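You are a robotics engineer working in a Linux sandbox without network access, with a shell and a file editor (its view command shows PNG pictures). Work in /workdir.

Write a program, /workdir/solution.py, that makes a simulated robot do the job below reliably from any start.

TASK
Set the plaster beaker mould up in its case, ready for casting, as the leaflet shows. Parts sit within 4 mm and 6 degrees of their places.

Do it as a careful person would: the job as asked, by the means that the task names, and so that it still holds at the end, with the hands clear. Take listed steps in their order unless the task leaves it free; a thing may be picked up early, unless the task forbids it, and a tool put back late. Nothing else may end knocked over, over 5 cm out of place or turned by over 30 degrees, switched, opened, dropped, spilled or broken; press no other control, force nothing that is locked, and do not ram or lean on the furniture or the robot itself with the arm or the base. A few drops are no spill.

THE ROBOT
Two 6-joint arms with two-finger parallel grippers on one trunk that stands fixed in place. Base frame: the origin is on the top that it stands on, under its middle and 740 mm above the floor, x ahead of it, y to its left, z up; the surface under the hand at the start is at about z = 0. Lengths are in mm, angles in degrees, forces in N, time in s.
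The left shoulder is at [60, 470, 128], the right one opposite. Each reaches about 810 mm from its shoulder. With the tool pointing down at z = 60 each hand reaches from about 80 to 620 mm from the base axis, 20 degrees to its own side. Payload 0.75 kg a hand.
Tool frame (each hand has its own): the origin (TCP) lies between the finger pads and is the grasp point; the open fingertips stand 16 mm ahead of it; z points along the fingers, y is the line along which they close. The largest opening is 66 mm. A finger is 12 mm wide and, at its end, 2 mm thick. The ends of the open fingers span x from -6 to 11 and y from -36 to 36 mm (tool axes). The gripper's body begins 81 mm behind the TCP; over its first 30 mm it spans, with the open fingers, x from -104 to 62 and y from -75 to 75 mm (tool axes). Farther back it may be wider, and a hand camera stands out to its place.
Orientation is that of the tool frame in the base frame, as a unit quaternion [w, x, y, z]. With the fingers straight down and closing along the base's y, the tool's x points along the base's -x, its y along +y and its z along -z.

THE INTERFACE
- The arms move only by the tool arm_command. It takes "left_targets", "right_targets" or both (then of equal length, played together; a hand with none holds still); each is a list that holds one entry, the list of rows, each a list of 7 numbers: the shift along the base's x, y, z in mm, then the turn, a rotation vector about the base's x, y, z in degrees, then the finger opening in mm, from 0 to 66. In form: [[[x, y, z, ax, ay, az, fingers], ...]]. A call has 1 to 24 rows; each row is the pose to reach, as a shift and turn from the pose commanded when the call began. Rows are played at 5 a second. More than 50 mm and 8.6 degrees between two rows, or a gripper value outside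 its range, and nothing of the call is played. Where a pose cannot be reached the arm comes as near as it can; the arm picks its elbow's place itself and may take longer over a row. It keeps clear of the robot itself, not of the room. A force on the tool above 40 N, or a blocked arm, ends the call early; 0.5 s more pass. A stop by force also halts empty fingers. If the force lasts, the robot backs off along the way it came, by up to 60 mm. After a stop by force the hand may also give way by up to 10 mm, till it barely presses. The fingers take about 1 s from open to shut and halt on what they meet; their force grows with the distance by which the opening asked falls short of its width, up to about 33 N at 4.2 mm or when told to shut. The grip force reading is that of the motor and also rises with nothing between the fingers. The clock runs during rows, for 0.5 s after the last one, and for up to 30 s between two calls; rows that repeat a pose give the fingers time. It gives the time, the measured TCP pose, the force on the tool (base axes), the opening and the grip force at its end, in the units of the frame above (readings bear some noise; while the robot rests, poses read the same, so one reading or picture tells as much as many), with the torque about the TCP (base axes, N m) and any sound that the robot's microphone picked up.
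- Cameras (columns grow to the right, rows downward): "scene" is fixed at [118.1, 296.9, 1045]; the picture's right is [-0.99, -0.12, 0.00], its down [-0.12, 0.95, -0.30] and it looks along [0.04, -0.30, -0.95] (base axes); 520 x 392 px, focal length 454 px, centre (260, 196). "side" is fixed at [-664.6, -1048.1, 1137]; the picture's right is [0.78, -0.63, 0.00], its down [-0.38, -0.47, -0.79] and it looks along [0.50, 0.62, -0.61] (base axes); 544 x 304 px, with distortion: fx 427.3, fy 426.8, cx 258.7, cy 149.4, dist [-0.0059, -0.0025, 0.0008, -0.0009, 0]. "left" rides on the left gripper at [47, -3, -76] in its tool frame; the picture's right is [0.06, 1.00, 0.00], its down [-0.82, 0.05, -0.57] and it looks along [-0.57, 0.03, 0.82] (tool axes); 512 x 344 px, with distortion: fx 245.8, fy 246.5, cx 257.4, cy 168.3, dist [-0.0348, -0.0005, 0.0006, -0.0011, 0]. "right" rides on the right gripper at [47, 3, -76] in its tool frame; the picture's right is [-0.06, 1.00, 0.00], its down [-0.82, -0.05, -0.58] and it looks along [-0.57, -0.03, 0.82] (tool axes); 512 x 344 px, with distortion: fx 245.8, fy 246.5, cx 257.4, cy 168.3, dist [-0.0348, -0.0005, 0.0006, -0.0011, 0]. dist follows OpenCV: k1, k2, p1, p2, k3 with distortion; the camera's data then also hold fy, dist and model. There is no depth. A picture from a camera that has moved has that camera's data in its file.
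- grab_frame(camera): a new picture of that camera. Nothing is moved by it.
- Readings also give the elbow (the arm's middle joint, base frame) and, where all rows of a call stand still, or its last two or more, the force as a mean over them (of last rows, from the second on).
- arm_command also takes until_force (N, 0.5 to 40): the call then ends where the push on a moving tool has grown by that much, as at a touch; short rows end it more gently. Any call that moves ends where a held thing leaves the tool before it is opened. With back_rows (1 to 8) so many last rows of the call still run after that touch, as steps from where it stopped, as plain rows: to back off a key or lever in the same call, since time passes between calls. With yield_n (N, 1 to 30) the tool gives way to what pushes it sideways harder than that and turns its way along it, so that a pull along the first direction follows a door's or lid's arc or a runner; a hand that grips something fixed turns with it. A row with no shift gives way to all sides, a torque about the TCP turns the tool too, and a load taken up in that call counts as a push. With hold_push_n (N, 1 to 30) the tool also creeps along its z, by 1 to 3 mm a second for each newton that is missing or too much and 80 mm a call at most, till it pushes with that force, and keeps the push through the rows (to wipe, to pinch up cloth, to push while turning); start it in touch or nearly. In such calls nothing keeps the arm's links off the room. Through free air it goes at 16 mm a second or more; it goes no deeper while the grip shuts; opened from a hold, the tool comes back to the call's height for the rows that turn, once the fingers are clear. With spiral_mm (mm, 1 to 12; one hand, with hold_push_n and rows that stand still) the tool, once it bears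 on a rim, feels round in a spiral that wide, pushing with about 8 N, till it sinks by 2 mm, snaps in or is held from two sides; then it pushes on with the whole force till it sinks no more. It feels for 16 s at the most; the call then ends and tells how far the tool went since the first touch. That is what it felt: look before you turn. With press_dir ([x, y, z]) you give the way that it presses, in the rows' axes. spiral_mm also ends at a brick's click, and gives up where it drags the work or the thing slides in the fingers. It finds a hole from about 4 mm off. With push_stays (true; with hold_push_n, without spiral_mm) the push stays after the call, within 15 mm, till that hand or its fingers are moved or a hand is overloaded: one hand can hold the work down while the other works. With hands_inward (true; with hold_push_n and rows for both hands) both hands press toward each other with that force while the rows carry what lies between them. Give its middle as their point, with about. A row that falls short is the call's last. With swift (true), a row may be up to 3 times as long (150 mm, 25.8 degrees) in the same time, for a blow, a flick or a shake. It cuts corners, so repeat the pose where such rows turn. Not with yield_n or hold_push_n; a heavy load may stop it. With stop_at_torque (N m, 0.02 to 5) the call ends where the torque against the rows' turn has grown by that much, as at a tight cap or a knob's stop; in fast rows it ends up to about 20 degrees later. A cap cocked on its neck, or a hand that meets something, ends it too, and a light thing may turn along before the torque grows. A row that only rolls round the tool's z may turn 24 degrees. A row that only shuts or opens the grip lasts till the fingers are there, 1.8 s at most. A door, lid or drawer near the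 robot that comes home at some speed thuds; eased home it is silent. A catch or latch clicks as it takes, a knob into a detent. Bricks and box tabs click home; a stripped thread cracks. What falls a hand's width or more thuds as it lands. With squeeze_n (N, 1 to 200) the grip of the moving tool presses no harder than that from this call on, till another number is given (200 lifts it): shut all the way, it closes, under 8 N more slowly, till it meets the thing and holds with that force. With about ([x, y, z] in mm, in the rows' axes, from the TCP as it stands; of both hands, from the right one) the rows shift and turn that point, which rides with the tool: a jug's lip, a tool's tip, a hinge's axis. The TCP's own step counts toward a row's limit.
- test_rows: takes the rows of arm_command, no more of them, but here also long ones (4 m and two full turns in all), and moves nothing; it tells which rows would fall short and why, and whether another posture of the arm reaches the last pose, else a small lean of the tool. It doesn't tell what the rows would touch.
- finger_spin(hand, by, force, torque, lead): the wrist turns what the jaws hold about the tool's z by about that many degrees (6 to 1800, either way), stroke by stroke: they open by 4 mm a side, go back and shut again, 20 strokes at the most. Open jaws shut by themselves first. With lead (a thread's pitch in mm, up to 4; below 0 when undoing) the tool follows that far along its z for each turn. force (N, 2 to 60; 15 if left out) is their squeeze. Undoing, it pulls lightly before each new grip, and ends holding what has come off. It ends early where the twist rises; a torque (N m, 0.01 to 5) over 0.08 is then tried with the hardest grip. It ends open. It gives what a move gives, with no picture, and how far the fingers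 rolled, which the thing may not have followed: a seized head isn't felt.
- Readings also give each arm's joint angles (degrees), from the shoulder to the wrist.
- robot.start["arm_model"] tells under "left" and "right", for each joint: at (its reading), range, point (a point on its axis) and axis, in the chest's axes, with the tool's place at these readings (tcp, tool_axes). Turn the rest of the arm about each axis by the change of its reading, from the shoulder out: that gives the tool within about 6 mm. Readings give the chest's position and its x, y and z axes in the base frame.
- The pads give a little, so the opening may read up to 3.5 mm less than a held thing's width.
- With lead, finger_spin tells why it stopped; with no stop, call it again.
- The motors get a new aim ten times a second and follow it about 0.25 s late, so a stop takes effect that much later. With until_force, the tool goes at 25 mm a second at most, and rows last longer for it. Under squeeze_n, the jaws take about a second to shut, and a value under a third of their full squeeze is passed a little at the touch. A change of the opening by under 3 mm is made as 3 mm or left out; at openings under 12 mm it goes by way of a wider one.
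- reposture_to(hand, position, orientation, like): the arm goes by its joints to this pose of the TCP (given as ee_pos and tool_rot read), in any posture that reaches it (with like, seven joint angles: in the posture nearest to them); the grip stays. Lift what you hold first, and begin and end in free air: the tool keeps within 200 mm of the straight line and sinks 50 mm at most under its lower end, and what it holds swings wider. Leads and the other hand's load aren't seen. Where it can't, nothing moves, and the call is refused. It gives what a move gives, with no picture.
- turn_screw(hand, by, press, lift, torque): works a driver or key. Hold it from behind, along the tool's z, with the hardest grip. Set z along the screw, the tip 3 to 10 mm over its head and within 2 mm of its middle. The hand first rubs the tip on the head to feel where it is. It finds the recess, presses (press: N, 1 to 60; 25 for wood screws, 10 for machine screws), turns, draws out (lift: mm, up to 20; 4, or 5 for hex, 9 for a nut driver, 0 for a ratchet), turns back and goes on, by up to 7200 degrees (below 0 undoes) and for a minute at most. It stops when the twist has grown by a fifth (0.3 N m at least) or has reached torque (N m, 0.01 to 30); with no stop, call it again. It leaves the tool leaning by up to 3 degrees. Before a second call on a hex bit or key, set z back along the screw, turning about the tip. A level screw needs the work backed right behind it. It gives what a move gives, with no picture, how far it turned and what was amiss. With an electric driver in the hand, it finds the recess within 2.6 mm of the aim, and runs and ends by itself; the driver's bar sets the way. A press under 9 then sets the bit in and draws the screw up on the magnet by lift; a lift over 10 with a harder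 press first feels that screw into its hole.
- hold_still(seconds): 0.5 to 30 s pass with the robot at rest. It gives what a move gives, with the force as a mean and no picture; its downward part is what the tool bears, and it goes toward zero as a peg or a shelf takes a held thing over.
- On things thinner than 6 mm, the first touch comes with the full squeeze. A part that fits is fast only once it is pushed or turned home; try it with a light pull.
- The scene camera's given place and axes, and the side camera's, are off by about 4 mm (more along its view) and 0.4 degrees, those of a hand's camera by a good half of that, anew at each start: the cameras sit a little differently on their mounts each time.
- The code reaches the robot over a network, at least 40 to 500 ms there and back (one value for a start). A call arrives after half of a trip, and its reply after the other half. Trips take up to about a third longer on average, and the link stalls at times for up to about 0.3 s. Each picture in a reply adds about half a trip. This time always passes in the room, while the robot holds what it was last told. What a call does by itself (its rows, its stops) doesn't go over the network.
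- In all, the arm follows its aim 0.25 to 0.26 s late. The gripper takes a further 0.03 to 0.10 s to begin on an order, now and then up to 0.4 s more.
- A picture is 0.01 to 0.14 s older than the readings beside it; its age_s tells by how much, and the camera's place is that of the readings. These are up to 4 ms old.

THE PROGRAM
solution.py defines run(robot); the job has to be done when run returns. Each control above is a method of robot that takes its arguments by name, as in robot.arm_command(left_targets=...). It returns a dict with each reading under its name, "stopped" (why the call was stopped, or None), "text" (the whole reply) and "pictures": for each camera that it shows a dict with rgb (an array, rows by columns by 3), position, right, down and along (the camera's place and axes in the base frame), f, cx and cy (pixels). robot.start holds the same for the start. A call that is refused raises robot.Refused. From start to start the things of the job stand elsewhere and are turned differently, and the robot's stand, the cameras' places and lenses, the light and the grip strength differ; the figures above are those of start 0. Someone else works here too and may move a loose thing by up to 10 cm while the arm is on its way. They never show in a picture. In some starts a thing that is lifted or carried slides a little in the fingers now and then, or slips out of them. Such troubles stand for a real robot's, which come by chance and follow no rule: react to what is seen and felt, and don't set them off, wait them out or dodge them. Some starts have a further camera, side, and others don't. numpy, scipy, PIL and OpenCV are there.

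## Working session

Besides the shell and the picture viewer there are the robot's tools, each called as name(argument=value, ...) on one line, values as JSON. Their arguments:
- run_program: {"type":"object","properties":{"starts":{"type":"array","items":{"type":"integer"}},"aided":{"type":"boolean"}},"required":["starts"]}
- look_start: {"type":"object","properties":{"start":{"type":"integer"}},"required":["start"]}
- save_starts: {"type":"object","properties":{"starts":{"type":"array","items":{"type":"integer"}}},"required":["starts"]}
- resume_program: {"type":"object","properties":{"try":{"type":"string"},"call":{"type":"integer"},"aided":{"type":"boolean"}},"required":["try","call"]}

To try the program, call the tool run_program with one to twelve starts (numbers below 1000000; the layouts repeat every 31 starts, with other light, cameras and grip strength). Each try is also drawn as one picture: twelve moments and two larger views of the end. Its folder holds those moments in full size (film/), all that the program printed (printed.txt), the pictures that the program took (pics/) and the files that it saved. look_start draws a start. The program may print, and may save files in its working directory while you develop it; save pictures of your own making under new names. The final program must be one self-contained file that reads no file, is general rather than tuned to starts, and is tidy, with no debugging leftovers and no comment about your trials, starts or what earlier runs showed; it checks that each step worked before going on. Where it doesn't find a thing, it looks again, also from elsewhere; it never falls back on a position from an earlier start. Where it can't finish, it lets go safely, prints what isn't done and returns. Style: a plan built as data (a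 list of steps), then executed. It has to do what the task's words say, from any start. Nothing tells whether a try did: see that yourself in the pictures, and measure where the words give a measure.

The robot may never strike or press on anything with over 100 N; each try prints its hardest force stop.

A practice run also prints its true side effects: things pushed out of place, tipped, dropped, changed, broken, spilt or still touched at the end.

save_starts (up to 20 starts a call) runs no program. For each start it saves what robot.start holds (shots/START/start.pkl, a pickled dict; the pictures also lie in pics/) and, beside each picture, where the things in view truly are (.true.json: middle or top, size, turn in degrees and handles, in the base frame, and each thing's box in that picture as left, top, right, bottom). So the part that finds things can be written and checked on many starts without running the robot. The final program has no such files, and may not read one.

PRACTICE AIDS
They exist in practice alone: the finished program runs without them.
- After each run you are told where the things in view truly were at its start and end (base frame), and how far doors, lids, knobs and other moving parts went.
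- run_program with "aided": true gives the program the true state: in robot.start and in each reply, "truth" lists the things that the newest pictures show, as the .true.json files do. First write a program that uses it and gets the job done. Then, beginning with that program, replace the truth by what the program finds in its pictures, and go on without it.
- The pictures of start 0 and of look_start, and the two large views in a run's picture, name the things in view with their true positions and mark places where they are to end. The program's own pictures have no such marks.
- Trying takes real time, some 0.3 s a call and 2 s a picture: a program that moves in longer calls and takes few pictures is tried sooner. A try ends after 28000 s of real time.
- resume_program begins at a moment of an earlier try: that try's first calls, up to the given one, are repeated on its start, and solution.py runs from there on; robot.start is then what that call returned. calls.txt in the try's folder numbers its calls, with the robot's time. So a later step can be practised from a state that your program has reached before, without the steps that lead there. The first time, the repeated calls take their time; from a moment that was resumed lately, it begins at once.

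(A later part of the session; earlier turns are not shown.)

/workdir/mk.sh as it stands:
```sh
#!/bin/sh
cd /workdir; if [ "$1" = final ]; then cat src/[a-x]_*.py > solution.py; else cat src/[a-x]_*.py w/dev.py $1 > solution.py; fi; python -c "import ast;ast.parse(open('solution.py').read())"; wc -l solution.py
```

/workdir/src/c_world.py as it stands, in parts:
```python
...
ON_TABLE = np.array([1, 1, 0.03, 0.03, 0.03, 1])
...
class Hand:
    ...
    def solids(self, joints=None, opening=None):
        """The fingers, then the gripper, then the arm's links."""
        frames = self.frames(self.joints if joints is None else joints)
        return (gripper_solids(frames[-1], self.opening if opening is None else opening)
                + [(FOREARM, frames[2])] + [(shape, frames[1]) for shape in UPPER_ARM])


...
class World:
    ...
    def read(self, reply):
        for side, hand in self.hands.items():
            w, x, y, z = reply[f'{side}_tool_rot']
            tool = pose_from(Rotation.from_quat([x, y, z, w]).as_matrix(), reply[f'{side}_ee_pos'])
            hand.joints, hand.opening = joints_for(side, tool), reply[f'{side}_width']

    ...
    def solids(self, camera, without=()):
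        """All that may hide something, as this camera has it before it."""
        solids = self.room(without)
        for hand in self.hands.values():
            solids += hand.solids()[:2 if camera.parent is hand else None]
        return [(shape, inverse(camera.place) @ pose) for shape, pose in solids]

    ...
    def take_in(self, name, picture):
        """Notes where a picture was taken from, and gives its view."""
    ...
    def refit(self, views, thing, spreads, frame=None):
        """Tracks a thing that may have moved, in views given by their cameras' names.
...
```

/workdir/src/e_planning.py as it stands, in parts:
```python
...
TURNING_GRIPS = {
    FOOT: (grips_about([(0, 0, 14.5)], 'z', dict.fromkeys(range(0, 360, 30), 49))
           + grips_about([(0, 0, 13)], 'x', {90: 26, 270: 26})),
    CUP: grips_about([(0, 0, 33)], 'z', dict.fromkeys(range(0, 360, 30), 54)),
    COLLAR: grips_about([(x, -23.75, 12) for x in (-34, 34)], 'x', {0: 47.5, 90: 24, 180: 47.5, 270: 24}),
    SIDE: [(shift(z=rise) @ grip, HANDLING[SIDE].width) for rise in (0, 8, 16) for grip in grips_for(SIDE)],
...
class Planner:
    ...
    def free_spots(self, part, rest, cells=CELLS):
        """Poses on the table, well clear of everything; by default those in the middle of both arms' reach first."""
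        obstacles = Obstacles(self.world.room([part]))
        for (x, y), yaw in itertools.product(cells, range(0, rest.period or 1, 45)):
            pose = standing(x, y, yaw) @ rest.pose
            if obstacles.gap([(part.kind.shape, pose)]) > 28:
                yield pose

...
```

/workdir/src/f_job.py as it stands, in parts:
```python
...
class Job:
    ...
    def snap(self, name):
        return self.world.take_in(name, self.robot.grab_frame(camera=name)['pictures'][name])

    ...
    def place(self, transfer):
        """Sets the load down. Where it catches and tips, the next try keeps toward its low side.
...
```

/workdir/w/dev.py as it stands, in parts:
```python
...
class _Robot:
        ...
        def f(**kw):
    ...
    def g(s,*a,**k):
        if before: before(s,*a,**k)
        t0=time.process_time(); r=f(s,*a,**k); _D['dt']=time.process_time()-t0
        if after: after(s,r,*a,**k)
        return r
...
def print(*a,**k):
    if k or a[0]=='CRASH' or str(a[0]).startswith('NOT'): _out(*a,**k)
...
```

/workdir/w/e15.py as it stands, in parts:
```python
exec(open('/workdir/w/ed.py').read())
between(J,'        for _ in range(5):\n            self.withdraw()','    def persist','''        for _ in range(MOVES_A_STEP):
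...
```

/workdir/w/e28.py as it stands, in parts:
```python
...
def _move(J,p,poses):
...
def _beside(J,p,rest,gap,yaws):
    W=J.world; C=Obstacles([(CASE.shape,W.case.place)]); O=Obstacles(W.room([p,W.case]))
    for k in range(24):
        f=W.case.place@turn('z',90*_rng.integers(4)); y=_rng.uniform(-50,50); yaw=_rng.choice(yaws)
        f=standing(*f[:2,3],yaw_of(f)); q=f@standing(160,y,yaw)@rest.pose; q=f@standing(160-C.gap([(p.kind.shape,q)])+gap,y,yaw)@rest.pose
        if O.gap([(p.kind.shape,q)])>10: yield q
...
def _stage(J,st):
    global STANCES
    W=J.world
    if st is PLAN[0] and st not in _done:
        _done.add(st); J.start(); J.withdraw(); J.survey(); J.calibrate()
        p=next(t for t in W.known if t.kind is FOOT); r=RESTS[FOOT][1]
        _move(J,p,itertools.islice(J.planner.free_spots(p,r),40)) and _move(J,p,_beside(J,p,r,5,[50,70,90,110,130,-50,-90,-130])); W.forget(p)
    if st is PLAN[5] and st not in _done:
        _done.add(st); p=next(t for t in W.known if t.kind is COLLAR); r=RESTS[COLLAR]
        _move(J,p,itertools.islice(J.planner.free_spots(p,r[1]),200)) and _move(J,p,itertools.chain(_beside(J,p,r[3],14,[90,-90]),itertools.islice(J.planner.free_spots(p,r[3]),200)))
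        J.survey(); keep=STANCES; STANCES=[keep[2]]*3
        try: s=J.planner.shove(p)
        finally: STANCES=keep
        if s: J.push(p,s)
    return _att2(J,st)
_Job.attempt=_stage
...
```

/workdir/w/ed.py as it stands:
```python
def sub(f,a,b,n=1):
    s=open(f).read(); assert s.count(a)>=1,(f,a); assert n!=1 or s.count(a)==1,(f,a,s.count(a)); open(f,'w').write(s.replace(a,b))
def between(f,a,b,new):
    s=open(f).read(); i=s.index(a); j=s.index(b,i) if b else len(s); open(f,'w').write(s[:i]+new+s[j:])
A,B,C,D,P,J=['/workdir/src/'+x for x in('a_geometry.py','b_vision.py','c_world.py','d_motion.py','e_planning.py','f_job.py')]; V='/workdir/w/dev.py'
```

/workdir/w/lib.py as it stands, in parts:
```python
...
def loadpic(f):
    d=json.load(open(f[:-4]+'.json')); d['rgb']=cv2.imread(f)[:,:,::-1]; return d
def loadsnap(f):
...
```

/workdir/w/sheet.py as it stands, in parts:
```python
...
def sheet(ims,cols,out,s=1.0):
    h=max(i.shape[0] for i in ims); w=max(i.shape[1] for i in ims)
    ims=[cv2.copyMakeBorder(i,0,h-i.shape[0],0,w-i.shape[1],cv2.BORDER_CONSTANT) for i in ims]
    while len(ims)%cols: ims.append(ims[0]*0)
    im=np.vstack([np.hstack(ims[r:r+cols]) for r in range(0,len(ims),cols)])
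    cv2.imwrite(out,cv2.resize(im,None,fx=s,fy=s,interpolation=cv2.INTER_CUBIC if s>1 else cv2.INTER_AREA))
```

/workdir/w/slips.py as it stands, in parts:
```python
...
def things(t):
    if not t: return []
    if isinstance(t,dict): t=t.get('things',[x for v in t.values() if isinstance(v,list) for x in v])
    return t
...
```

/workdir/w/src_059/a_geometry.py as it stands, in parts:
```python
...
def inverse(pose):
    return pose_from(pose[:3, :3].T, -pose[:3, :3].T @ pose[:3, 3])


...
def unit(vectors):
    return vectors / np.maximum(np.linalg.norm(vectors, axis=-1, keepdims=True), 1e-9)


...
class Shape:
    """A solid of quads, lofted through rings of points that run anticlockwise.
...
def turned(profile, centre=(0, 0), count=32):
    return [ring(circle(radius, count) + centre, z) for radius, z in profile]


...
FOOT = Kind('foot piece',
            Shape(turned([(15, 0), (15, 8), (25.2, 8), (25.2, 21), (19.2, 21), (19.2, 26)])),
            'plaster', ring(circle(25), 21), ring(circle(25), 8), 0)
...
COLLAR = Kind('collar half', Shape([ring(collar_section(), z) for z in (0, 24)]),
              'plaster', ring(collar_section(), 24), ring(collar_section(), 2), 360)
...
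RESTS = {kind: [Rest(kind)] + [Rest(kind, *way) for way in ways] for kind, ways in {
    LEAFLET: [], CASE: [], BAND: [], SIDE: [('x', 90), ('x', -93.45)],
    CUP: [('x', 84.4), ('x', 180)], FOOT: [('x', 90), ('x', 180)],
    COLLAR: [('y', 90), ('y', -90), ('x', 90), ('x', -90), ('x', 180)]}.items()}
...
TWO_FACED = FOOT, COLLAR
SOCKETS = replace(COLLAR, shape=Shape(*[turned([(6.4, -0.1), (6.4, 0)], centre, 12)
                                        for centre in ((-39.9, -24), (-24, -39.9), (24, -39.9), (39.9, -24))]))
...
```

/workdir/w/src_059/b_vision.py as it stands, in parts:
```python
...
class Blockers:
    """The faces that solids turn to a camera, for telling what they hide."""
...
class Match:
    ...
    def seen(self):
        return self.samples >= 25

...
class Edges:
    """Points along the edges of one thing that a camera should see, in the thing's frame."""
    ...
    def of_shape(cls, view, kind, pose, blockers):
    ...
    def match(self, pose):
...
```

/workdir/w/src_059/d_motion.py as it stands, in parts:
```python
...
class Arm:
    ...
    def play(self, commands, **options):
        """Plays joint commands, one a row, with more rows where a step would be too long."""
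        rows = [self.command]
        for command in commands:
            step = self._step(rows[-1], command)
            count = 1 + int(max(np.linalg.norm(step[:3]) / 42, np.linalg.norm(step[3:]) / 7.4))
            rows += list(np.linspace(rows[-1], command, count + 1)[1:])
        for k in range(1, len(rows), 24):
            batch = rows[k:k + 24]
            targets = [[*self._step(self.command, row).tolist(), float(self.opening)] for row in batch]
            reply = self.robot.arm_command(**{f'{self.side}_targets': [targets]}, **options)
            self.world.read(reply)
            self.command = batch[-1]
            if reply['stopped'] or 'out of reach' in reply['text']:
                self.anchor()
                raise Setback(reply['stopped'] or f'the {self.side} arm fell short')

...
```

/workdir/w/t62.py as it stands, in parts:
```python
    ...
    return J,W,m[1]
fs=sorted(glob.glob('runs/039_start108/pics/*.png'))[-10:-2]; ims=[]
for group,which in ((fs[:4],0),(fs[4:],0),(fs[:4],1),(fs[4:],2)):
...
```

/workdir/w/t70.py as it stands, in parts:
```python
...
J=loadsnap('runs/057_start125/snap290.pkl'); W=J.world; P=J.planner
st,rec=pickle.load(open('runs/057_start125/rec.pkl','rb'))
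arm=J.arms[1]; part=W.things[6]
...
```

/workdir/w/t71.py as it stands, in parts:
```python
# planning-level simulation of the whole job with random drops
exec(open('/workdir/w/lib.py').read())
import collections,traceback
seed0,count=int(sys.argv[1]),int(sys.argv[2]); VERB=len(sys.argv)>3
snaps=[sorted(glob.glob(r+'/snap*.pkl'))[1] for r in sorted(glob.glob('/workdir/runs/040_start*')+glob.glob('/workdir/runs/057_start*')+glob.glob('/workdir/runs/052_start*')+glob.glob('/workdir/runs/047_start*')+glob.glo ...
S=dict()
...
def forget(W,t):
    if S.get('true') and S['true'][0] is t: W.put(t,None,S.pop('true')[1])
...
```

View /workdir/w/tops.png

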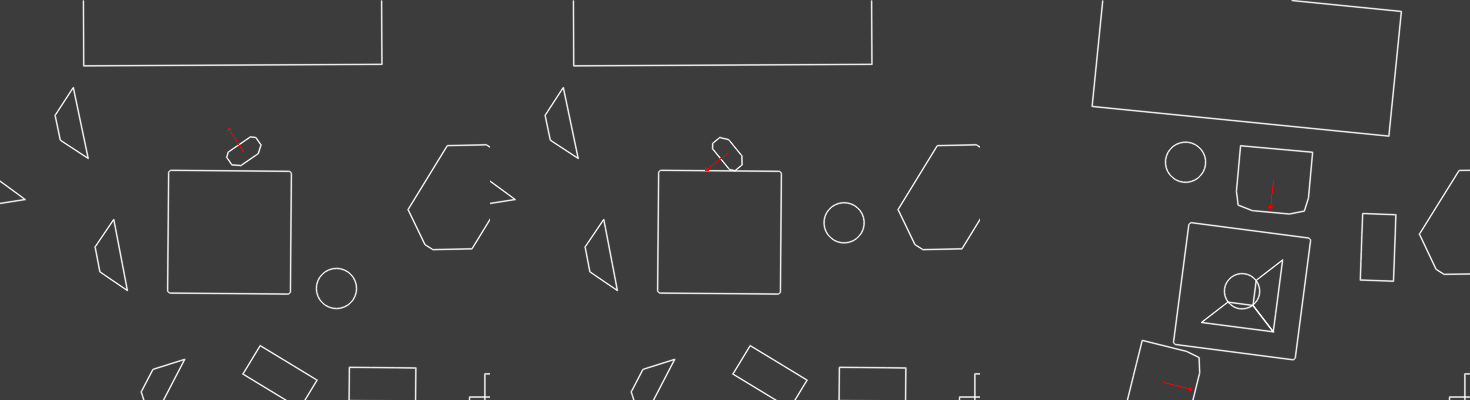

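run_program(starts=[120,123,126,129], aided=true)

```text
start 120: the program ran to its end; ended at 1503 s after 589 calls; force stops 0; side effects: none; picture: runs/060_start120/film.png
truly, at the start (base frame, mm): foot piece middle [331.0, 159.0, 13.0], turned -99.0 degrees; side piece middle [304.0, 229.0, 46.0], turned 179.0 degrees; side piece middle [84.0, 222.0, 46.0], turned -83.0 degrees; side piece middle [230.0, 350.0, 46.0], turned 31.0 degrees; side piece middle [522.0, 397.0, 46.0], turned 13.0 degrees; collar half middle [119.0, -324.0, 12.0], turned -112.0 degrees; collar half middle [110.0, -108.0, 12.0], turned 59.0 degrees; mould band middle [398.0, -209.0, 16.0], turned 58.0 degrees; filling cup middle [497.0, 199.0, 25.0], turned 79.0 degrees; mould case middle [322.0, 4.0, 31.0], turned -97.0 degrees; leaflet middle [661.0, -17.0, 133.0], turned -95.0 degrees
truly, at the end (base frame, mm): foot piece middle [321.0, 4.0, 33.0], turned 164.0 degrees; side piece middle [286.0, 8.0, 74.0], turned -97.0 degrees; side piece middle [357.0, 0.0, 74.0], turned 83.0 degrees; side piece middle [326.0, 39.0, 74.0], turned 173.0 degrees; side piece middle [317.0, -31.0, 74.0], turned -7.0 degrees; collar half middle [298.0, 8.0, 125.0], turned -95.0 degrees; collar half middle [347.0, 2.0, 125.0], turned 83.0 degrees; mould band middle [322.0, 5.0, 110.0], turned 84.0 degrees; filling cup middle [322.0, 4.0, 148.0], turned -168.0 degrees

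start 123: the program ran to its end; ended at 1066 s after 408 calls; force stops 0; side effects: none; picture: runs/060_start123/film.png
truly, at the start (base frame, mm): foot piece middle [239.0, 248.0, 13.0], turned -21.0 degrees; side piece middle [131.0, 307.0, 46.0], turned 109.0 degrees; side piece middle [301.0, 361.0, 46.0], turned -162.0 degrees; side piece middle [327.0, 225.0, 46.0], turned -81.0 degrees; side piece middle [482.0, 91.0, 46.0], turned -41.0 degrees; collar half middle [58.0, -145.0, 12.0], turned -67.0 degrees; collar half middle [314.0, -272.0, 12.0], turned -89.0 degrees; mould band middle [452.0, -197.0, 16.0], turned -140.0 degrees; filling cup middle [100.0, -9.0, 25.0], turned 103.0 degrees; mould case middle [330.0, 64.0, 31.0], turned -88.0 degrees; leaflet middle [666.0, 71.0, 133.0], turned -91.0 degrees
truly, at the end (base frame, mm): foot piece middle [329.0, 64.0, 33.0], turned -109.0 degrees; side piece middle [365.0, 65.0, 74.0], turned 92.0 degrees; side piece middle [330.0, 29.0, 74.0], turned 2.0 degrees; side piece middle [294.0, 63.0, 74.0], turned -88.0 degrees; side piece middle [329.0, 99.0, 74.0], turned -178.0 degrees; collar half middle [306.0, 64.0, 125.0], turned -87.0 degrees; collar half middle [354.0, 65.0, 125.0], turned 92.0 degrees; mould band middle [330.0, 65.0, 110.0], turned -88.0 degrees; filling cup middle [330.0, 65.0, 148.0], turned 17.0 degrees

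start 126: the program ran to its end; ended at 1075 s after 406 calls; force stops 0; side effects: none; picture: runs/060_start126/film.png
truly, at the start (base frame, mm): foot piece middle [292.0, 260.0, 13.0], turned 106.0 degrees; side piece middle [443.0, -63.0, 46.0], turned -112.0 degrees; side piece middle [167.0, 156.0, 46.0], turned 30.0 degrees; side piece middle [-5.0, 146.0, 46.0], turned 127.0 degrees; side piece middle [315.0, 121.0, 46.0], turned -4.0 degrees; collar half middle [92.0, -129.0, 12.0], turned -3.0 degrees; collar half middle [212.0, -343.0, 12.0], turned 28.0 degrees; mould band middle [347.0, -358.0, 16.0], turned -89.0 degrees; filling cup middle [368.0, -195.0, 25.0], turned 85.0 degrees; mould case middle [283.0, -17.0, 31.0], turned -96.0 degrees; leaflet middle [615.0, -12.0, 133.0], turned -93.0 degrees
truly, at the end (base frame, mm): foot piece middle [283.0, -17.0, 33.0], turned 12.0 degrees; side piece middle [278.0, -52.0, 74.0], turned -6.0 degrees; side piece middle [319.0, -21.0, 74.0], turned 84.0 degrees; side piece middle [247.0, -13.0, 74.0], turned -96.0 degrees; side piece middle [286.0, 17.0, 74.0], turned 174.0 degrees; collar half middle [306.0, -20.0, 125.0], turned 84.0 degrees; collar half middle [259.0, -15.0, 125.0], turned -96.0 degrees; mould band middle [283.0, -17.0, 110.0], turned -96.0 degrees; filling cup middle [283.0, -17.0, 148.0], turned -101.0 degrees

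start 129: the program ran to its end; ended at 1801 s after 694 calls; force stops 0; side effects: none; picture: runs/060_start129/film.png
truly, at the start (base frame, mm): foot piece middle [147.0, 182.0, 13.0], turned 106.0 degrees; side piece middle [418.0, 170.0, 46.0], turned 68.0 degrees; side piece middle [225.0, 291.0, 46.0], turned -144.0 degrees; side piece middle [305.0, 253.0, 46.0], turned -103.0 degrees; side piece middle [539.0, 309.0, 46.0], turned -76.0 degrees; collar half middle [248.0, -150.0, 12.0], turned -117.0 degrees; collar half middle [139.0, -284.0, 12.0], turned -136.0 degrees; mould band middle [371.0, -244.0, 16.0], turned 171.0 degrees; filling cup middle [456.0, -69.0, 25.0], turned -14.0 degrees; mould case middle [309.0, 16.0, 31.0], turned -101.0 degrees; leaflet middle [642.0, -25.0, 133.0], turned -100.0 degrees
truly, at the end (base frame, mm): foot piece middle [308.0, 15.0, 33.0], turned 0.0 degrees; side piece middle [316.0, 50.0, 74.0], turned 169.0 degrees; side piece middle [343.0, 8.0, 74.0], turned 79.0 degrees; side piece middle [273.0, 23.0, 74.0], turned -101.0 degrees; side piece middle [301.0, -19.0, 74.0], turned -11.0 degrees; collar half middle [285.0, 20.0, 125.0], turned -101.0 degrees; collar half middle [332.0, 10.0, 125.0], turned 79.0 degrees; mould band middle [309.0, 16.0, 110.0], turned 79.0 degrees; filling cup middle [309.0, 16.0, 148.0], turned -56.0 degrees
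```

```bash
cd /workdir; for r in runs/060_start*; do echo $r; grep -a "NOTE\|SETBACK\|STALL\|CRASH" $r/log.txt | cut -c1-175; done
```

```text
runs/060_start120
 31   92 NOTE cannot stage
 42  124 NOTE closely 8s foot 4 [ 344  149] True [] TRUE [([331.0, 159.0, 13.0], 0, -99.0)]
275  699 NOTE staged 47.5 [ 110.0    0.0   47.5] [([119.0, -324.0, 12.0], 0), ([100.0, 7.0, 48.0], 90)]
276  699 NOTE cannot stage
277  699 NOTE shove 3s [ 110.3    0.1   47.5] -171 ('left', False, array([ 134.2, -158.1,   47.5]), '-171')
286  734 NOTE pushed [([119.0, -324.0, 12.0], 0, -112.0), ([122.0, -120.0, 48.0], 90, 139.0)]
296  766 NOTE closely 26s coll 4 [ 131 -127] True [] TRUE [([122.0, -120.0, 48.0], 90, 139.0)]
336  878 NOTE turning 0s right 47.5 90 [ 130.9 -126.6   47.5] slants 60 30 [ 116.2 -120.0    0.0]
362  936 SETBACK the collar half is the other way up
368  956 NOTE turning 0s right 47.5 180 [ 139.7 -120.3   12.0] slants 30 60 [  84.7 -111.7   47.5]
373  968 SETBACK the collar half is the other way up
380  990 SETBACK the collar half is the other way up
384 1004 NOTE turning 1s right 47.5 180 [ 139.4 -120.5   12.0] slants 30 60 [ 84.7 -81.7  47.5]
389 1016 SETBACK the collar half is the other way up
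396 1038 SETBACK the collar half is the other way up
400 1051 NOTE turning 2s left 47.5 180 [ 139.2 -120.6   12.0] slants 30 60 [ 105.3 -128.3   47.5]
434 1138 NOTE turning 0s right 47.5 90 [  82.7 -120.8   47.5] slants 45 45 [  63.2 -103.2    0.0]
571 1458   STALL filling cup 1 [-0.2 -2.0  6.3]
runs/060_start123
 32   96 NOTE cannot stage
 43  130 NOTE closely 8s foot 4 [ 248  248] True [] TRUE [([239.0, 248.0, 13.0], 0, -21.0)]
239  622 NOTE cannot stage
240  622 NOTE shove 3s [  66.2 -144.5   12.0] -67 ('right', False, array([ 171.7, -152.9,   12.0]), '-122')
248  652 NOTE pushed [([159.0, -118.0, 12.0], 0, -68.0), ([314.0, -272.0, 12.0], 0, -89.0)]
258  685 NOTE closely 30s coll 4 [ 168 -118] True [] TRUE [([159.0, -118.0, 12.0], 0, -68.0)]
runs/060_start126
 31   96 NOTE cannot stage
 42  129 NOTE closely 8s foot 4 [ 287  269] True [] TRUE [([292.0, 260.0, 13.0], 0, 106.0)]
246  649 NOTE cannot stage
247  649 NOTE shove 2s [ 209.9 -335.1   12.0] 28 ('right', False, array([ 240.5, -191.0,   12.0]), '-52')
255  678 NOTE pushed [([92.0, -129.0, 12.0], 0, -3.0), ([245.0, -207.0, 12.0], 0, -45.0)]
265  709 NOTE closely 29s coll 4 [ 233 -196] True [] TRUE [([245.0, -207.0, 12.0], 0, -45.0)]
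runs/060_start129
 67  179 NOTE staged 49 [ 110.0    0.0   25.2] [([109.0, 2.0, 25.0], 90)]
102  260 NOTE staged 49 [ 210.9   79.9   25.2] [([213.0, 86.0, 25.0], 90)]
113  293 NOTE closely 16s foot 4 [ 212   83] True [] TRUE [([213.0, 86.0, 25.0], 90, -121.0)]
116  322 NOTE shove 5s [ 213.0   81.2   25.2] -121 ('left', False, array([ 227.5,  118.2,   25.2]), '-101')
125  359 NOTE pushed [([239.0, 152.0, 25.0], 90, 69.0)]
136  392 NOTE closely 18s foot 4 [ 237  149] True [] TRUE [([239.0, 152.0, 25.0], 90, 69.0)]
140  423 NOTE turning 2s left 49 90 [ 239.3  147.2   25.2] slants 45 45 [ 200.0  150.0    0.0]
414 1087 NOTE staged 47.5 [ 110.0    0.0   47.5] [([248.0, -150.0, 12.0], 0), ([110.0, 3.0, 48.0], 90)]
415 1087 NOTE cannot stage
416 1087 NOTE shove 4s [110.2  -0.4  47.5] -111 ('left', False, array([ 106.9, -157.2,   47.5]), '-71')
425 1123 NOTE pushed [([248.0, -150.0, 12.0], 0, -117.0), ([92.0, -124.0, 48.0], 90, 74.0)]
435 1154 NOTE closely 30s coll 4 [  92 -128] True [] TRUE [([92.0, -124.0, 48.0], 90, 74.0)]
471 1262 NOTE turning 0s right 47.5 90 [  91.5 -127.3   47.5] slants 60 30 [ 80.0 -96.2   0.0]
497 1317 SETBACK the collar half is the other way up
504 1343 NOTE turning 0s right 47.5 180 [  79.7 -120.2   12.0] slants 30 60 [  54.7 -111.7   47.5]
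509 1353 SETBACK the collar half is the other way up
516 1371 SETBACK the collar half is the other way up
520 1382 NOTE turning 1s right 47.5 180 [  80.0 -119.9   12.0] slants 30 60 [  54.7 -111.7   47.5]
557 1469 NOTE turning 0s left 47.5 90 [  80.2 -119.4   47.5] slants 45 45 [  96.8 -136.8    0.0]
```

```bash
cd /workdir; grep -n "def mixed_up" -A22 src/c_world.py; grep -a -B3 "other way up" runs/060_start120/log.txt runs/060_start129/log.txt | grep -a "pic\|other" | cut -c1-150; ls runs/060_start120/pics | sed -n '1,3p'; cat w/sheet.py
```

```text
399:    def mixed_up(self, view, name, collar):
400-        """Whether a view shows that a collar half is the other way up than it was thought to be."""
401-        camera = self.cameras[name]
402-        facing = unit(camera.place[:3, 3] - collar.middle) @ collar.place[:3, 2]
403-        pose = inverse(camera.place) @ (collar.turned_over if facing > 0 else collar.place)
404-        match = Edges.of_shape(view, SOCKETS, pose, Blockers(self.solids(camera, [collar]))).match(pose)
405-        return abs(facing) > 0.4 and match.seen and (match.sharp > 0.42) == (facing > 0)
406-
407-    def find_missing(self, view, name, barred=()):
408-        """Searches a picture for the missing things, anywhere on the table. One that was lost may have fallen over."""
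409-        camera = self.cameras[name]
410-        for kinds in ([LEAFLET], [CASE], [BAND, CUP, SIDE, COLLAR, FOOT]):
411-            wanted = [thing.kind for thing in self.missing if thing.kind in kinds]
412-            lost = [thing.kind for thing in self.missing if thing.kind in kinds and thing.last_seen]
413-            if not wanted:
414-                continue
415-            rests = [RESTS[kind][0] for kind in kinds if kind in wanted + [SIDE, COLLAR]]
416-            sighting, offers = self.sighting(view, name), []
417-            taken = silhouette(view, sighting.solids)
418-            for rest in rests + [rest for kind in kinds if kind in lost for rest in RESTS[kind][1:]]:
419-                for spot in scan(view, camera.place, rest, *search_grid(rest), taken, 6 + 2 * wanted.count(rest.kind)):
420-                    merit, pose = sighting.fit(rest.kind, spot @ rest.pose)
421-                    allowed = all(np.hypot(*spot[:2, 3] - other) > 15 for other in barred)
runs/060_start120/log.txt-362  936   pic137 right 0.1s co9:180/96/97 | chg [-0.2  0.2 -0.0 -0.0  0.0 -0.0] err [   2.6    1.2    0.5  179.9] tilt 180
runs/060_start120/log.txt-362  936   pic138 left 0.1s co9:159/90/51 | chg [-0.1  0.1  0.0  0.0  0.0 -0.0] err [   2.4    1.4    0.5  179.9] tilt 180
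runs/060_start120/log.txt:362  936 SETBACK the collar half is the other way up
runs/060_start120/log.txt-371  965   pic140 right 0.0s co9:188/97/98 | chg [-0.1  0.0 -0.0  0.0  0.0  0.1] err [-2.4  1.5 -0.5 -0.2] tilt 180
runs/060_start120/log.txt-373  968   pic141 right 0.2s co9:153/92/94 | chg [-0.4 -0.1 -0.0  0.0  0.0  0.1] err [-2.8  1.4 -0.5 -0.3] tilt 180
runs/060_start120/log.txt:373  968 SETBACK the collar half is the other way up
runs/060_start120/log.txt-377  980   pic142 scene 0.1s ca1:130/94/99
runs/060_start120/log.txt-380  990   pic143 left 0.0s co9:124/95/98 | chg [-0.7  0.3  0.0 -0.0  0.0 -0.0] err [   1.8    1.8    0.6  179.7] tilt 180
runs/060_start120/log.txt:380  990 SETBACK the collar half is the other way up
runs/060_start120/log.txt-387 1013   pic145 right 0.0s co9:188/95/97 | chg [-0.5 -0.1 -0.0  0.0  0.0 -0.1] err [-2.3  1.7 -0.6 -0.2] tilt 180
runs/060_start120/log.txt-389 1016   pic146 right 0.0s co9:155/93/93 | chg [-0.1 -0.1 -0.0  0.0  0.0  0.1] err [-2.4  1.6 -0.6 -0.3] tilt 180
runs/060_start120/log.txt:389 1016 SETBACK the collar half is the other way up
runs/060_start120/log.txt-393 1027   pic147 scene 0.1s ca1:130/93/99
runs/060_start120/log.txt-396 1038   pic148 left 0.0s co9:117/92/97 | chg [-0.7  0.3  0.0 -0.0  0.0 -0.0] err [   1.6    1.9    0.6  179.7] tilt 180
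runs/060_start120/log.txt:396 1038 SETBACK the collar half is the other way up
runs/060_start129/log.txt-497 1317   pic212 right 0.0s co9:190/95/77 | chg [-0.4 -0.2  0.0 -0.0  0.0 -0.3] err [   1.1   -1.7   -0.3 -179.7] tilt 180
runs/060_start129/log.txt-497 1317   pic213 left 0.1s ca1:48/73/96 co9:222/82/65 | chg [ 0.1  0.0 -0.0 -0.0  0.0 -0.0] err [   1.3   -1.6   -0.3 -179.
runs/060_start129/log.txt:497 1317 SETBACK the collar half is the other way up
runs/060_start129/log.txt-507 1350   pic215 right 0.1s co9:180/93/90 | chg [-0.2  0.1 -0.0  0.0  0.0 -0.1] err [-1.3 -1.8  0.3  0.4] tilt 180
runs/060_start129/log.txt-509 1353   pic216 right 0.2s co9:150/91/88 | chg [ 0.5  0.1 -0.0  0.0  0.0  0.1] err [-0.9 -1.7  0.3  0.3] tilt 180
runs/060_start129/log.txt:509 1353 SETBACK the collar half is the other way up
runs/060_start129/log.txt-513 1363   pic217 scene 0.1s ca1:132/93/90
runs/060_start129/log.txt-516 1371   pic218 right 0.1s ca1:36/67/26 co9:116/95/92 | chg [ 0.6  0.1  0.0 -0.0 -0.0  0.1] err [   1.6   -1.8   -0.4 -179
runs/060_start129/log.txt:516 1371 SETBACK the collar half is the other way up
000_left.json
000_left.png
000_right.json
import cv2, numpy as np,glob,sys
def sheet(ims,cols,out,s=1.0):
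    h=max(i.shape[0] for i in ims); w=max(i.shape[1] for i in ims)
    ims=[cv2.copyMakeBorder(i,0,h-i.shape[0],0,w-i.shape[1],cv2.BORDER_CONSTANT) for i in ims]
    while len(ims)%cols: ims.append(ims[0]*0)
    im=np.vstack([np.hstack(ims[r:r+cols]) for r in range(0,len(ims),cols)])
    cv2.imwrite(out,cv2.resize(im,None,fx=s,fy=s,interpolation=cv2.INTER_CUBIC if s>1 else cv2.INTER_AREA))
```

```bash
cd /workdir; python - <<'E'
exec(open('/workdir/w/sheet.py').read())
sheet([cv2.imread('runs/060_start%d/ov%03d.jpg'%x)[:,150:900] for x in [(120,140),(120,141),(129,215),(129,216)]],4,'w/sheet.png',0.5)
E
grep -n "class Match" -A32 src/b_vision.py; grep -n "    def match" -A16 src/b_vision.py
```

```text
117:class Match:
118-    """How well a thing's edges lie on a picture."""
119-    samples: int = 0
120-    sharp: float = 0.0      # share of the samples that lie on an edge
121-    filled: float = 0.0     # from -1 (table inside its outline) to 1 (its own colour)
122-
123-    @property
124-    def seen(self):
125-        return self.samples >= 25
126-
127-    @property
128-    def good(self):
129-        return self.seen and self.sharp > (0.42 if self.filled > 0.2 else 0.55)
130-
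131-    @property
132-    def bad(self):
133-        return self.seen and self.sharp < (0.3 if self.filled > -0.1 else 0.5)
134-
135-
136-class Edges:
137-    """Points along the edges of one thing that a camera should see, in the thing's frame."""
138-
139-    def __init__(self, view, paint, points, tangents, outer):
140-        self.view, self.paint, self.points, self.tangents, self.outer = view, paint, points, tangents, outer
141-
142-    @classmethod
143-    def of_shape(cls, view, kind, pose, blockers):
144-        shape = kind.shape
145-        corners = carry(pose, shape.corners)
146-        front = (shape.normals @ pose[:3, :3].T * corners[shape.quads[:, 0]]).sum(1) < 0
147-        left, right = front[shape.edges[:, 2]], front[shape.edges[:, 3]]
148-        chosen = ((left != right) | (shape.sharp & left)) & (corners[shape.edges[:, :2], 2].min(1) > 10)
149-        ends = np.where(left[:, None], shape.edges[:, :2], shape.edges[:, 1::-1])[chosen]
192:    def match(self, pose):
193-        if len(self.points) == 0:
194-            return Match()
195-        pixels, normals = self.project(pose)
196-        offsets, strengths = self.view.nearest_edge(pixels, normals, 2.5)
197-        weights = np.where(self.outer, 1, 0.5)
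198-        inside = read_at(self.view.paint[self.paint], pixels - 1.5 * normals)
199-        return Match(len(pixels), np.average((abs(offsets) < 1) * ramp(strengths, 1, 3), weights=weights),
200-                     np.average(inside, weights=weights))
201-
202-
203-def contested(pixels, normals, offsets):
204-    """Which samples have found an edge that lies nearer to another, parallel line of their shape."""
205-    apart = (pixels + offsets[:, None] * normals)[:, None] - pixels
206-    across = abs(apart[..., 0] * normals[:, 0] + apart[..., 1] * normals[:, 1])
207-    along = abs(apart[..., 0] * normals[:, 1] - apart[..., 1] * normals[:, 0])
208-    return ((across < abs(offsets)[:, None] - 0.7) & (along < 3) & (abs(normals @ normals.T) > 0.95)).any(1)
```

View /workdir/w/sheet.png

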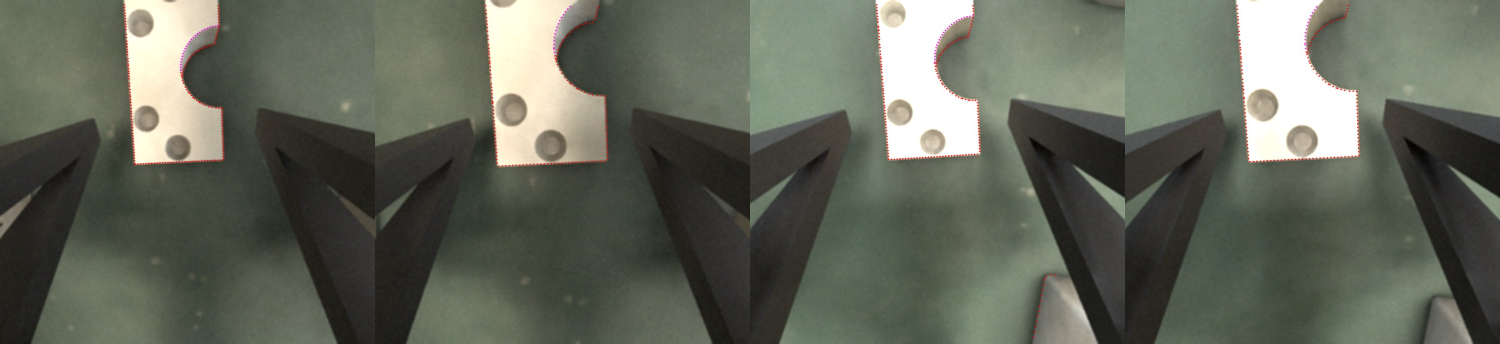

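```bash
cd /workdir; ls runs/060_start120/pics | grep png | sed -n '140,147p' | tr '\n' ' '; ls runs/060_start120 runs/060_start129 | grep snap | tr '\n' ' '; cat > w/t73.py <<'E'
exec(open('/workdir/w/lib.py').read())
import re
def sockets(r): return replace(COLLAR, shape=Shape(*[turned([(r,-0.1),(r,0)],c,12) for c in ((-39.9,-24),(-24,-39.9),(24,-39.9),(39.9,-24))]))
RS=(5.4,5.7,6.0,6.4,6.7); SK=[sockets(r) for r in RS]
for run in sys.argv[1:]:
    snaps={int(f[-7:-4]):f for f in glob.glob(run+'/snap*.pkl')}; pics=sorted(f for f in glob.glob(run+'/pics/*.png') if '/000_' not in f)
    st,rec=pickle.load(open(run+'/rec.pkl','rb')); grabs=[i+1 for i,x in enumerate(rec) if x[0]=='grab_frame']; seen=set()
    for l in open(run+'/log.txt'):
        m=re.match(r' *(\d+) +\d+ +pic(\d+) (left|right) .*co(\d+):.*chg',l)
        if not m: continue
        call=int(m[1]); s=max(k for k in snaps if k<call)
        if call-s>8 or call in seen: continue
        seen.add(call); J=loadsnap(snaps[s]); W=J.world; p=W.things[int(m[4])]
        if p.pose is None or grabs.index(call)>=len(pics): continue
        W.read([x for x in rec[:call] if x[0]=='arm_command'][-1][2])
        v=W.take_in(m[3],loadpic(pics[grabs.index(call)])); g=W.refit({m[3]:v},p,[ON_TABLE,4*ON_TABLE]); cam=W.cameras[m[3]]
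        facing=unit(cam.place[:3,3]-p.middle)@p.place[:3,2]; pose=inverse(cam.place)@(p.turned_over if facing>0 else p.place)
        M=[Edges.of_shape(v,k,pose,Blockers(W.solids(cam,[p]))).match(pose) for k in SK]
        print(run[-3:],m[2],'fit %.2f'%g.sharp,'facing %.1f'%facing,l.strip()[-8:] if 'tilt' in l else 'up',M[3].samples,[round(100*x.sharp) for x in M])
E
echo; python w/t73.py runs/060_start120 runs/060_start129 runs/060_start123 runs/060_start126
```

```text
438_scene.png 441_left.png 445_scene.png 448_left.png 450_left.png 455_left.png 461_left.png 462_right.png snap005.pkl snap030.pkl snap031.pkl snap080.pkl snap122.pkl snap163.pkl snap201.pkl snap241.pkl snap275.pkl snap276.pkl snap286.pkl snap298.pkl snap335.pkl snap367.pkl snap376.pkl snap383.pkl snap392.pkl snap399.pkl snap433.pkl snap467.pkl snap500.pkl snap539.pkl snap005.pkl snap032.pkl snap067.pkl snap102.pkl snap125.pkl snap139.pkl snap176.pkl snap213.pkl snap254.pkl snap297.pkl snap339.pkl snap381.pkl snap414.pkl snap415.pkl snap425.pkl snap437.pkl snap470.pkl snap503.pkl snap512.pkl snap519.pkl snap556.pkl snap591.pkl snap623.pkl snap662.pkl 
120 96 fit 0.97 facing 1.0 up 146 [13, 12, 7, 6, 4]
120 97 fit 0.97 facing 0.9 up 108 [14, 14, 13, 12, 14]
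120 116 fit 0.99 facing 0.9 up 192 [6, 7, 10, 10, 10]
120 117 fit 0.99 facing 0.9 up 212 [11, 10, 7, 10, 14]
120 128 fit 0.98 facing 0.7  tilt 90 39 [29, 27, 24, 20, 28]
120 129 fit 0.98 facing 0.8  tilt 90 118 [23, 32, 25, 17, 48]
120 140 fit 0.97 facing -1.0 tilt 180 154 [16, 5, 3, 57, 100]
120 141 fit 0.93 facing -0.9 tilt 180 121 [30, 18, 2, 23, 97]
120 143 fit 0.95 facing 0.9 tilt 180 166 [29, 19, 18, 61, 85]
120 145 fit 0.95 facing -1.0 tilt 180 161 [29, 11, 2, 49, 100]
120 146 fit 0.93 facing -0.9 tilt 180 129 [42, 17, 3, 23, 100]
120 148 fit 0.92 facing 0.9 tilt 180 161 [24, 14, 13, 55, 84]
120 150 fit 0.94 facing -0.7 tilt 180 183 [14, 22, 34, 66, 93]
120 151 fit 0.96 facing -0.6 tilt 180 184 [30, 37, 40, 69, 95]
120 162 fit 0.97 facing 0.2  tilt 90 117 [26, 23, 27, 27, 29]
120 163 fit 0.98 facing 0.2  tilt 90 135 [21, 25, 27, 29, 28]
120 174 fit 1.00 facing 1.0 up 208 [12, 14, 15, 14, 9]
120 175 fit 1.00 facing 1.0 up 230 [9, 11, 8, 9, 9]
129 171 fit 0.97 facing 1.0 up 138 [19, 17, 16, 15, 14]
129 172 fit 0.95 facing 0.9 up 108 [22, 25, 19, 23, 24]
129 191 fit 0.98 facing 0.9 up 168 [7, 8, 7, 9, 14]
129 192 fit 0.87 facing 0.9 up 176 [11, 12, 13, 11, 12]
129 203 fit 1.00 facing 0.3  tilt 90 135 [63, 69, 72, 83, 91]
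129 204 fit 0.99 facing 0.4  tilt 90 159 [44, 52, 66, 85, 95]
129 215 fit 0.93 facing -1.0 tilt 180 143 [29, 3, 0, 60, 100]
129 216 fit 0.91 facing -0.9 tilt 180 108 [45, 26, 0, 15, 93]
129 218 fit 0.95 facing 0.9 tilt 180 168 [33, 21, 10, 56, 83]
129 220 fit 0.95 facing -0.7 tilt 180 194 [13, 22, 34, 72, 95]
129 221 fit 0.97 facing -0.6 tilt 180 195 [28, 31, 34, 76, 96]
129 232 fit 0.95 facing 0.2  tilt 90 116 [37, 35, 39, 34, 36]
129 233 fit 0.96 facing 0.2  tilt 90 134 [37, 36, 38, 34, 37]
129 244 fit 0.99 facing 1.0 up 195 [10, 9, 10, 11, 11]
129 245 fit 0.98 facing 1.0 up 216 [11, 12, 12, 9, 10]
123 121 fit 0.97 facing 0.9 up 167 [3, 3, 2, 2, 3]
123 122 fit 0.96 facing 0.9 up 180 [5, 4, 3, 3, 4]
123 133 fit 0.98 facing 1.0 up 219 [3, 4, 4, 6, 5]
123 134 fit 0.97 facing 1.0 up 250 [5, 4, 4, 4, 4]
126 131 fit 1.00 facing 0.9 up 202 [9, 9, 11, 14, 12]
126 132 fit 1.00 facing 0.9 up 228 [11, 12, 12, 16, 17]
```

```bash
cd /workdir; sed -i 's/^RS=(5.4,5.7,6.0,6.4,6.7)/RS=(6.7,6.8,6.9,7.0,7.2)/' w/t73.py; python w/t73.py runs/060_start120 runs/060_start129 | grep tilt | cut -c1-70 | awk '{$3="";$4="";print}' | paste - -
```

```text
120 128   facing 0.7 tilt 90 36 [28, 31, 38, 38, 86]	120 129   facing 0.8 tilt 90 118 [48, 69, 80, 78, 73]
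120 140   facing -1.0 tilt 180 162 [100, 99, 98, 97, 89]	120 141   facing -0.9 tilt 180 125 [97, 100, 100, 99, 88]
120 143   facing 0.9 tilt 180 177 [85, 94, 97, 92, 79]	120 145   facing -1.0 tilt 180 169 [100, 99, 99, 98, 91]
120 146   facing -0.9 tilt 180 132 [100, 100, 99, 98, 90]	120 148   facing 0.9 tilt 180 148 [84, 95, 97, 97, 83]
120 150   facing -0.7 tilt 180 198 [93, 97, 97, 97, 92]	120 151   facing -0.6 tilt 180 201 [95, 98, 99, 98, 93]
120 162   facing 0.2 tilt 90 128 [29, 30, 29, 31, 30]	120 163   facing 0.2 tilt 90 148 [28, 31, 32, 31, 33]
129 203   facing 0.3 tilt 90 147 [91, 94, 94, 96, 92]	129 204   facing 0.4 tilt 90 173 [95, 99, 98, 97, 93]
129 215   facing -1.0 tilt 180 155 [100, 100, 100, 99, 91]	129 216   facing -0.9 tilt 180 108 [93, 100, 100, 100, 88]
129 218   facing 0.9 tilt 180 168 [83, 92, 96, 94, 84]	129 220   facing -0.7 tilt 180 213 [95, 99, 100, 100, 90]
129 221   facing -0.6 tilt 180 213 [96, 99, 100, 99, 90]	129 232   facing 0.2 tilt 90 127 [36, 35, 35, 35, 33]
129 233   facing 0.2 tilt 90 147 [37, 38, 38, 40, 40]	
```

```bash
cd /workdir; python - <<'E'
exec(open('/workdir/w/ed.py').read())
sub(A,"[(6.4, -0.1), (6.4, 0)]","[(6.95, -0.1), (6.95, 0)]")
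sub(C,"(match.sharp > 0.42) == (facing > 0)","(match.sharp > 0.5) == (facing > 0)")
E28='/workdir/w/e28.py'
sub(E28,"""        _move(J,p,itertools.islice(J.planner.free_spots(p,r),40)) and _move(J,p,_beside(J,p,r,5,[50,70,90,110,130,-50,-90,-130])); W.forget(p)
""","""        _move(J,p,itertools.islice(J.planner.free_spots(p,RESTS[FOOT][0]),40))
        if _move(J,p,itertools.islice(J.planner.free_spots(p,r),100)):
            keep=TURNING_GRIPS[FOOT]; TURNING_GRIPS[FOOT]=[g for g in keep if g[1]==26]
            try: _move(J,p,_beside(J,p,r,3,[50,70,90,110,130,-50,-90,-130]))
            finally: TURNING_GRIPS[FOOT]=keep
        W.forget(p)
""")
between(E28,"        _move(J,p,itertools.islice(J.planner.free_spots(p,r[1])","    return _att2","""        _move(J,p,itertools.islice(J.planner.free_spots(p,r[1]),200)) and _move(J,p,itertools.islice(J.planner.free_spots(p,r[5]),200)); W.forget(p)
""")
E
./mk.sh w/e28.py
```

```text
2452 solution.py
```

run_program(starts=[120,122,129], aided=true)

```text
start 120: the program ran to its end; ended at 476 s after 163 calls; force stops 0; side effects: none; picture: runs/061_start120/film.png
truly, at the start (base frame, mm): foot piece middle [331.0, 159.0, 13.0], turned -99.0 degrees; side piece middle [304.0, 229.0, 46.0], turned 179.0 degrees; side piece middle [84.0, 222.0, 46.0], turned -83.0 degrees; side piece middle [230.0, 350.0, 46.0], turned 31.0 degrees; side piece middle [522.0, 397.0, 46.0], turned 13.0 degrees; collar half middle [119.0, -324.0, 12.0], turned -112.0 degrees; collar half middle [110.0, -108.0, 12.0], turned 59.0 degrees; mould band middle [398.0, -209.0, 16.0], turned 58.0 degrees; filling cup middle [497.0, 199.0, 25.0], turned 79.0 degrees; mould case middle [322.0, 4.0, 31.0], turned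 -97.0 degrees; leaflet middle [661.0, -17.0, 133.0], turned -95.0 degrees
truly, at the end (base frame, mm): foot piece middle [214.0, 56.0, 25.0], turned -136.0 degrees; side piece middle [304.0, 229.0, 46.0], turned 179.0 degrees; side piece middle [84.0, 222.0, 46.0], turned -83.0 degrees; side piece middle [230.0, 350.0, 46.0], turned 31.0 degrees; side piece middle [522.0, 397.0, 46.0], turned 13.0 degrees; collar half middle [119.0, -324.0, 12.0], turned -112.0 degrees; collar half middle [110.0, -108.0, 12.0], turned 59.0 degrees; mould band middle [398.0, -209.0, 16.0], turned 58.0 degrees; filling cup middle [497.0, 199.0, 25.0], turned 79.0 degrees
NOT done: the foot piece into the recess
NOT done: the near side piece into the case
NOT done: the right side piece into the case
NOT done: the far side piece into the case
NOT done: the left side piece into the case
NOT done: the near collar half onto the keys
NOT done: the far collar half onto the keys
NOT done: the band onto the shoulders
NOT done: the filling cup into the collar

start 122: the program ran to its end; ended at 493 s after 193 calls; force stops 0; side effects: none; picture: runs/061_start122/film.png
truly, at the start (base frame, mm): foot piece middle [230.0, 234.0, 13.0], turned -172.0 degrees; side piece middle [77.0, 237.0, 46.0], turned 122.0 degrees; side piece middle [276.0, 446.0, 46.0], turned -32.0 degrees; side piece middle [332.0, 285.0, 46.0], turned 6.0 degrees; side piece middle [390.0, 422.0, 46.0], turned -116.0 degrees; collar half middle [266.0, -135.0, 12.0], turned 39.0 degrees; collar half middle [233.0, -380.0, 12.0], turned 108.0 degrees; mould band middle [500.0, -260.0, 16.0], turned -132.0 degrees; filling cup middle [475.0, 61.0, 25.0], turned -77.0 degrees; mould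 case middle [321.0, 41.0, 31.0], turned -92.0 degrees; leaflet middle [644.0, 93.0, 133.0], turned -96.0 degrees
truly, at the end (base frame, mm): foot piece middle [332.0, -71.0, 25.0], turned 138.0 degrees; side piece middle [77.0, 237.0, 46.0], turned 122.0 degrees; side piece middle [276.0, 446.0, 46.0], turned -32.0 degrees; side piece middle [332.0, 285.0, 46.0], turned 6.0 degrees; side piece middle [390.0, 422.0, 46.0], turned -116.0 degrees; collar half middle [175.0, -205.0, 12.0], turned 0.0 degrees; collar half middle [233.0, -380.0, 12.0], turned 108.0 degrees; mould band middle [500.0, -260.0, 16.0], turned -132.0 degrees; filling cup middle [475.0, 61.0, 25.0], turned -77.0 degrees
NOT done: the foot piece into the recess
NOT done: the near side piece into the case
NOT done: the right side piece into the case
NOT done: the far side piece into the case
NOT done: the left side piece into the case
NOT done: the near collar half onto the keys
NOT done: the far collar half onto the keys
NOT done: the band onto the shoulders
NOT done: the filling cup into the collar

start 129: the program ran to its end; ended at 1664 s after 675 calls; force stops 0; side effects: none; picture: runs/061_start129/film.png
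truly, at the start (base frame, mm): foot piece middle [147.0, 182.0, 13.0], turned 106.0 degrees; side piece middle [418.0, 170.0, 46.0], turned 68.0 degrees; side piece middle [225.0, 291.0, 46.0], turned -144.0 degrees; side piece middle [305.0, 253.0, 46.0], turned -103.0 degrees; side piece middle [539.0, 309.0, 46.0], turned -76.0 degrees; collar half middle [248.0, -150.0, 12.0], turned -117.0 degrees; collar half middle [139.0, -284.0, 12.0], turned -136.0 degrees; mould band middle [371.0, -244.0, 16.0], turned 171.0 degrees; filling cup middle [456.0, -69.0, 25.0], turned -14.0 degrees; mould case middle [309.0, 16.0, 31.0], turned -101.0 degrees; leaflet middle [642.0, -25.0, 133.0], turned -100.0 degrees
truly, at the end (base frame, mm): foot piece middle [309.0, 16.0, 33.0], turned 35.0 degrees; side piece middle [316.0, 50.0, 74.0], turned 169.0 degrees; side piece middle [343.0, 8.0, 74.0], turned 79.0 degrees; side piece middle [273.0, 22.0, 74.0], turned -101.0 degrees; side piece middle [302.0, -19.0, 74.0], turned -11.0 degrees; collar half middle [285.0, 19.0, 125.0], turned -101.0 degrees; collar half middle [333.0, 9.0, 125.0], turned 79.0 degrees; mould band middle [309.0, 15.0, 110.0], turned 79.0 degrees; filling cup middle [310.0, 14.0, 148.0], turned -88.0 degrees
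```

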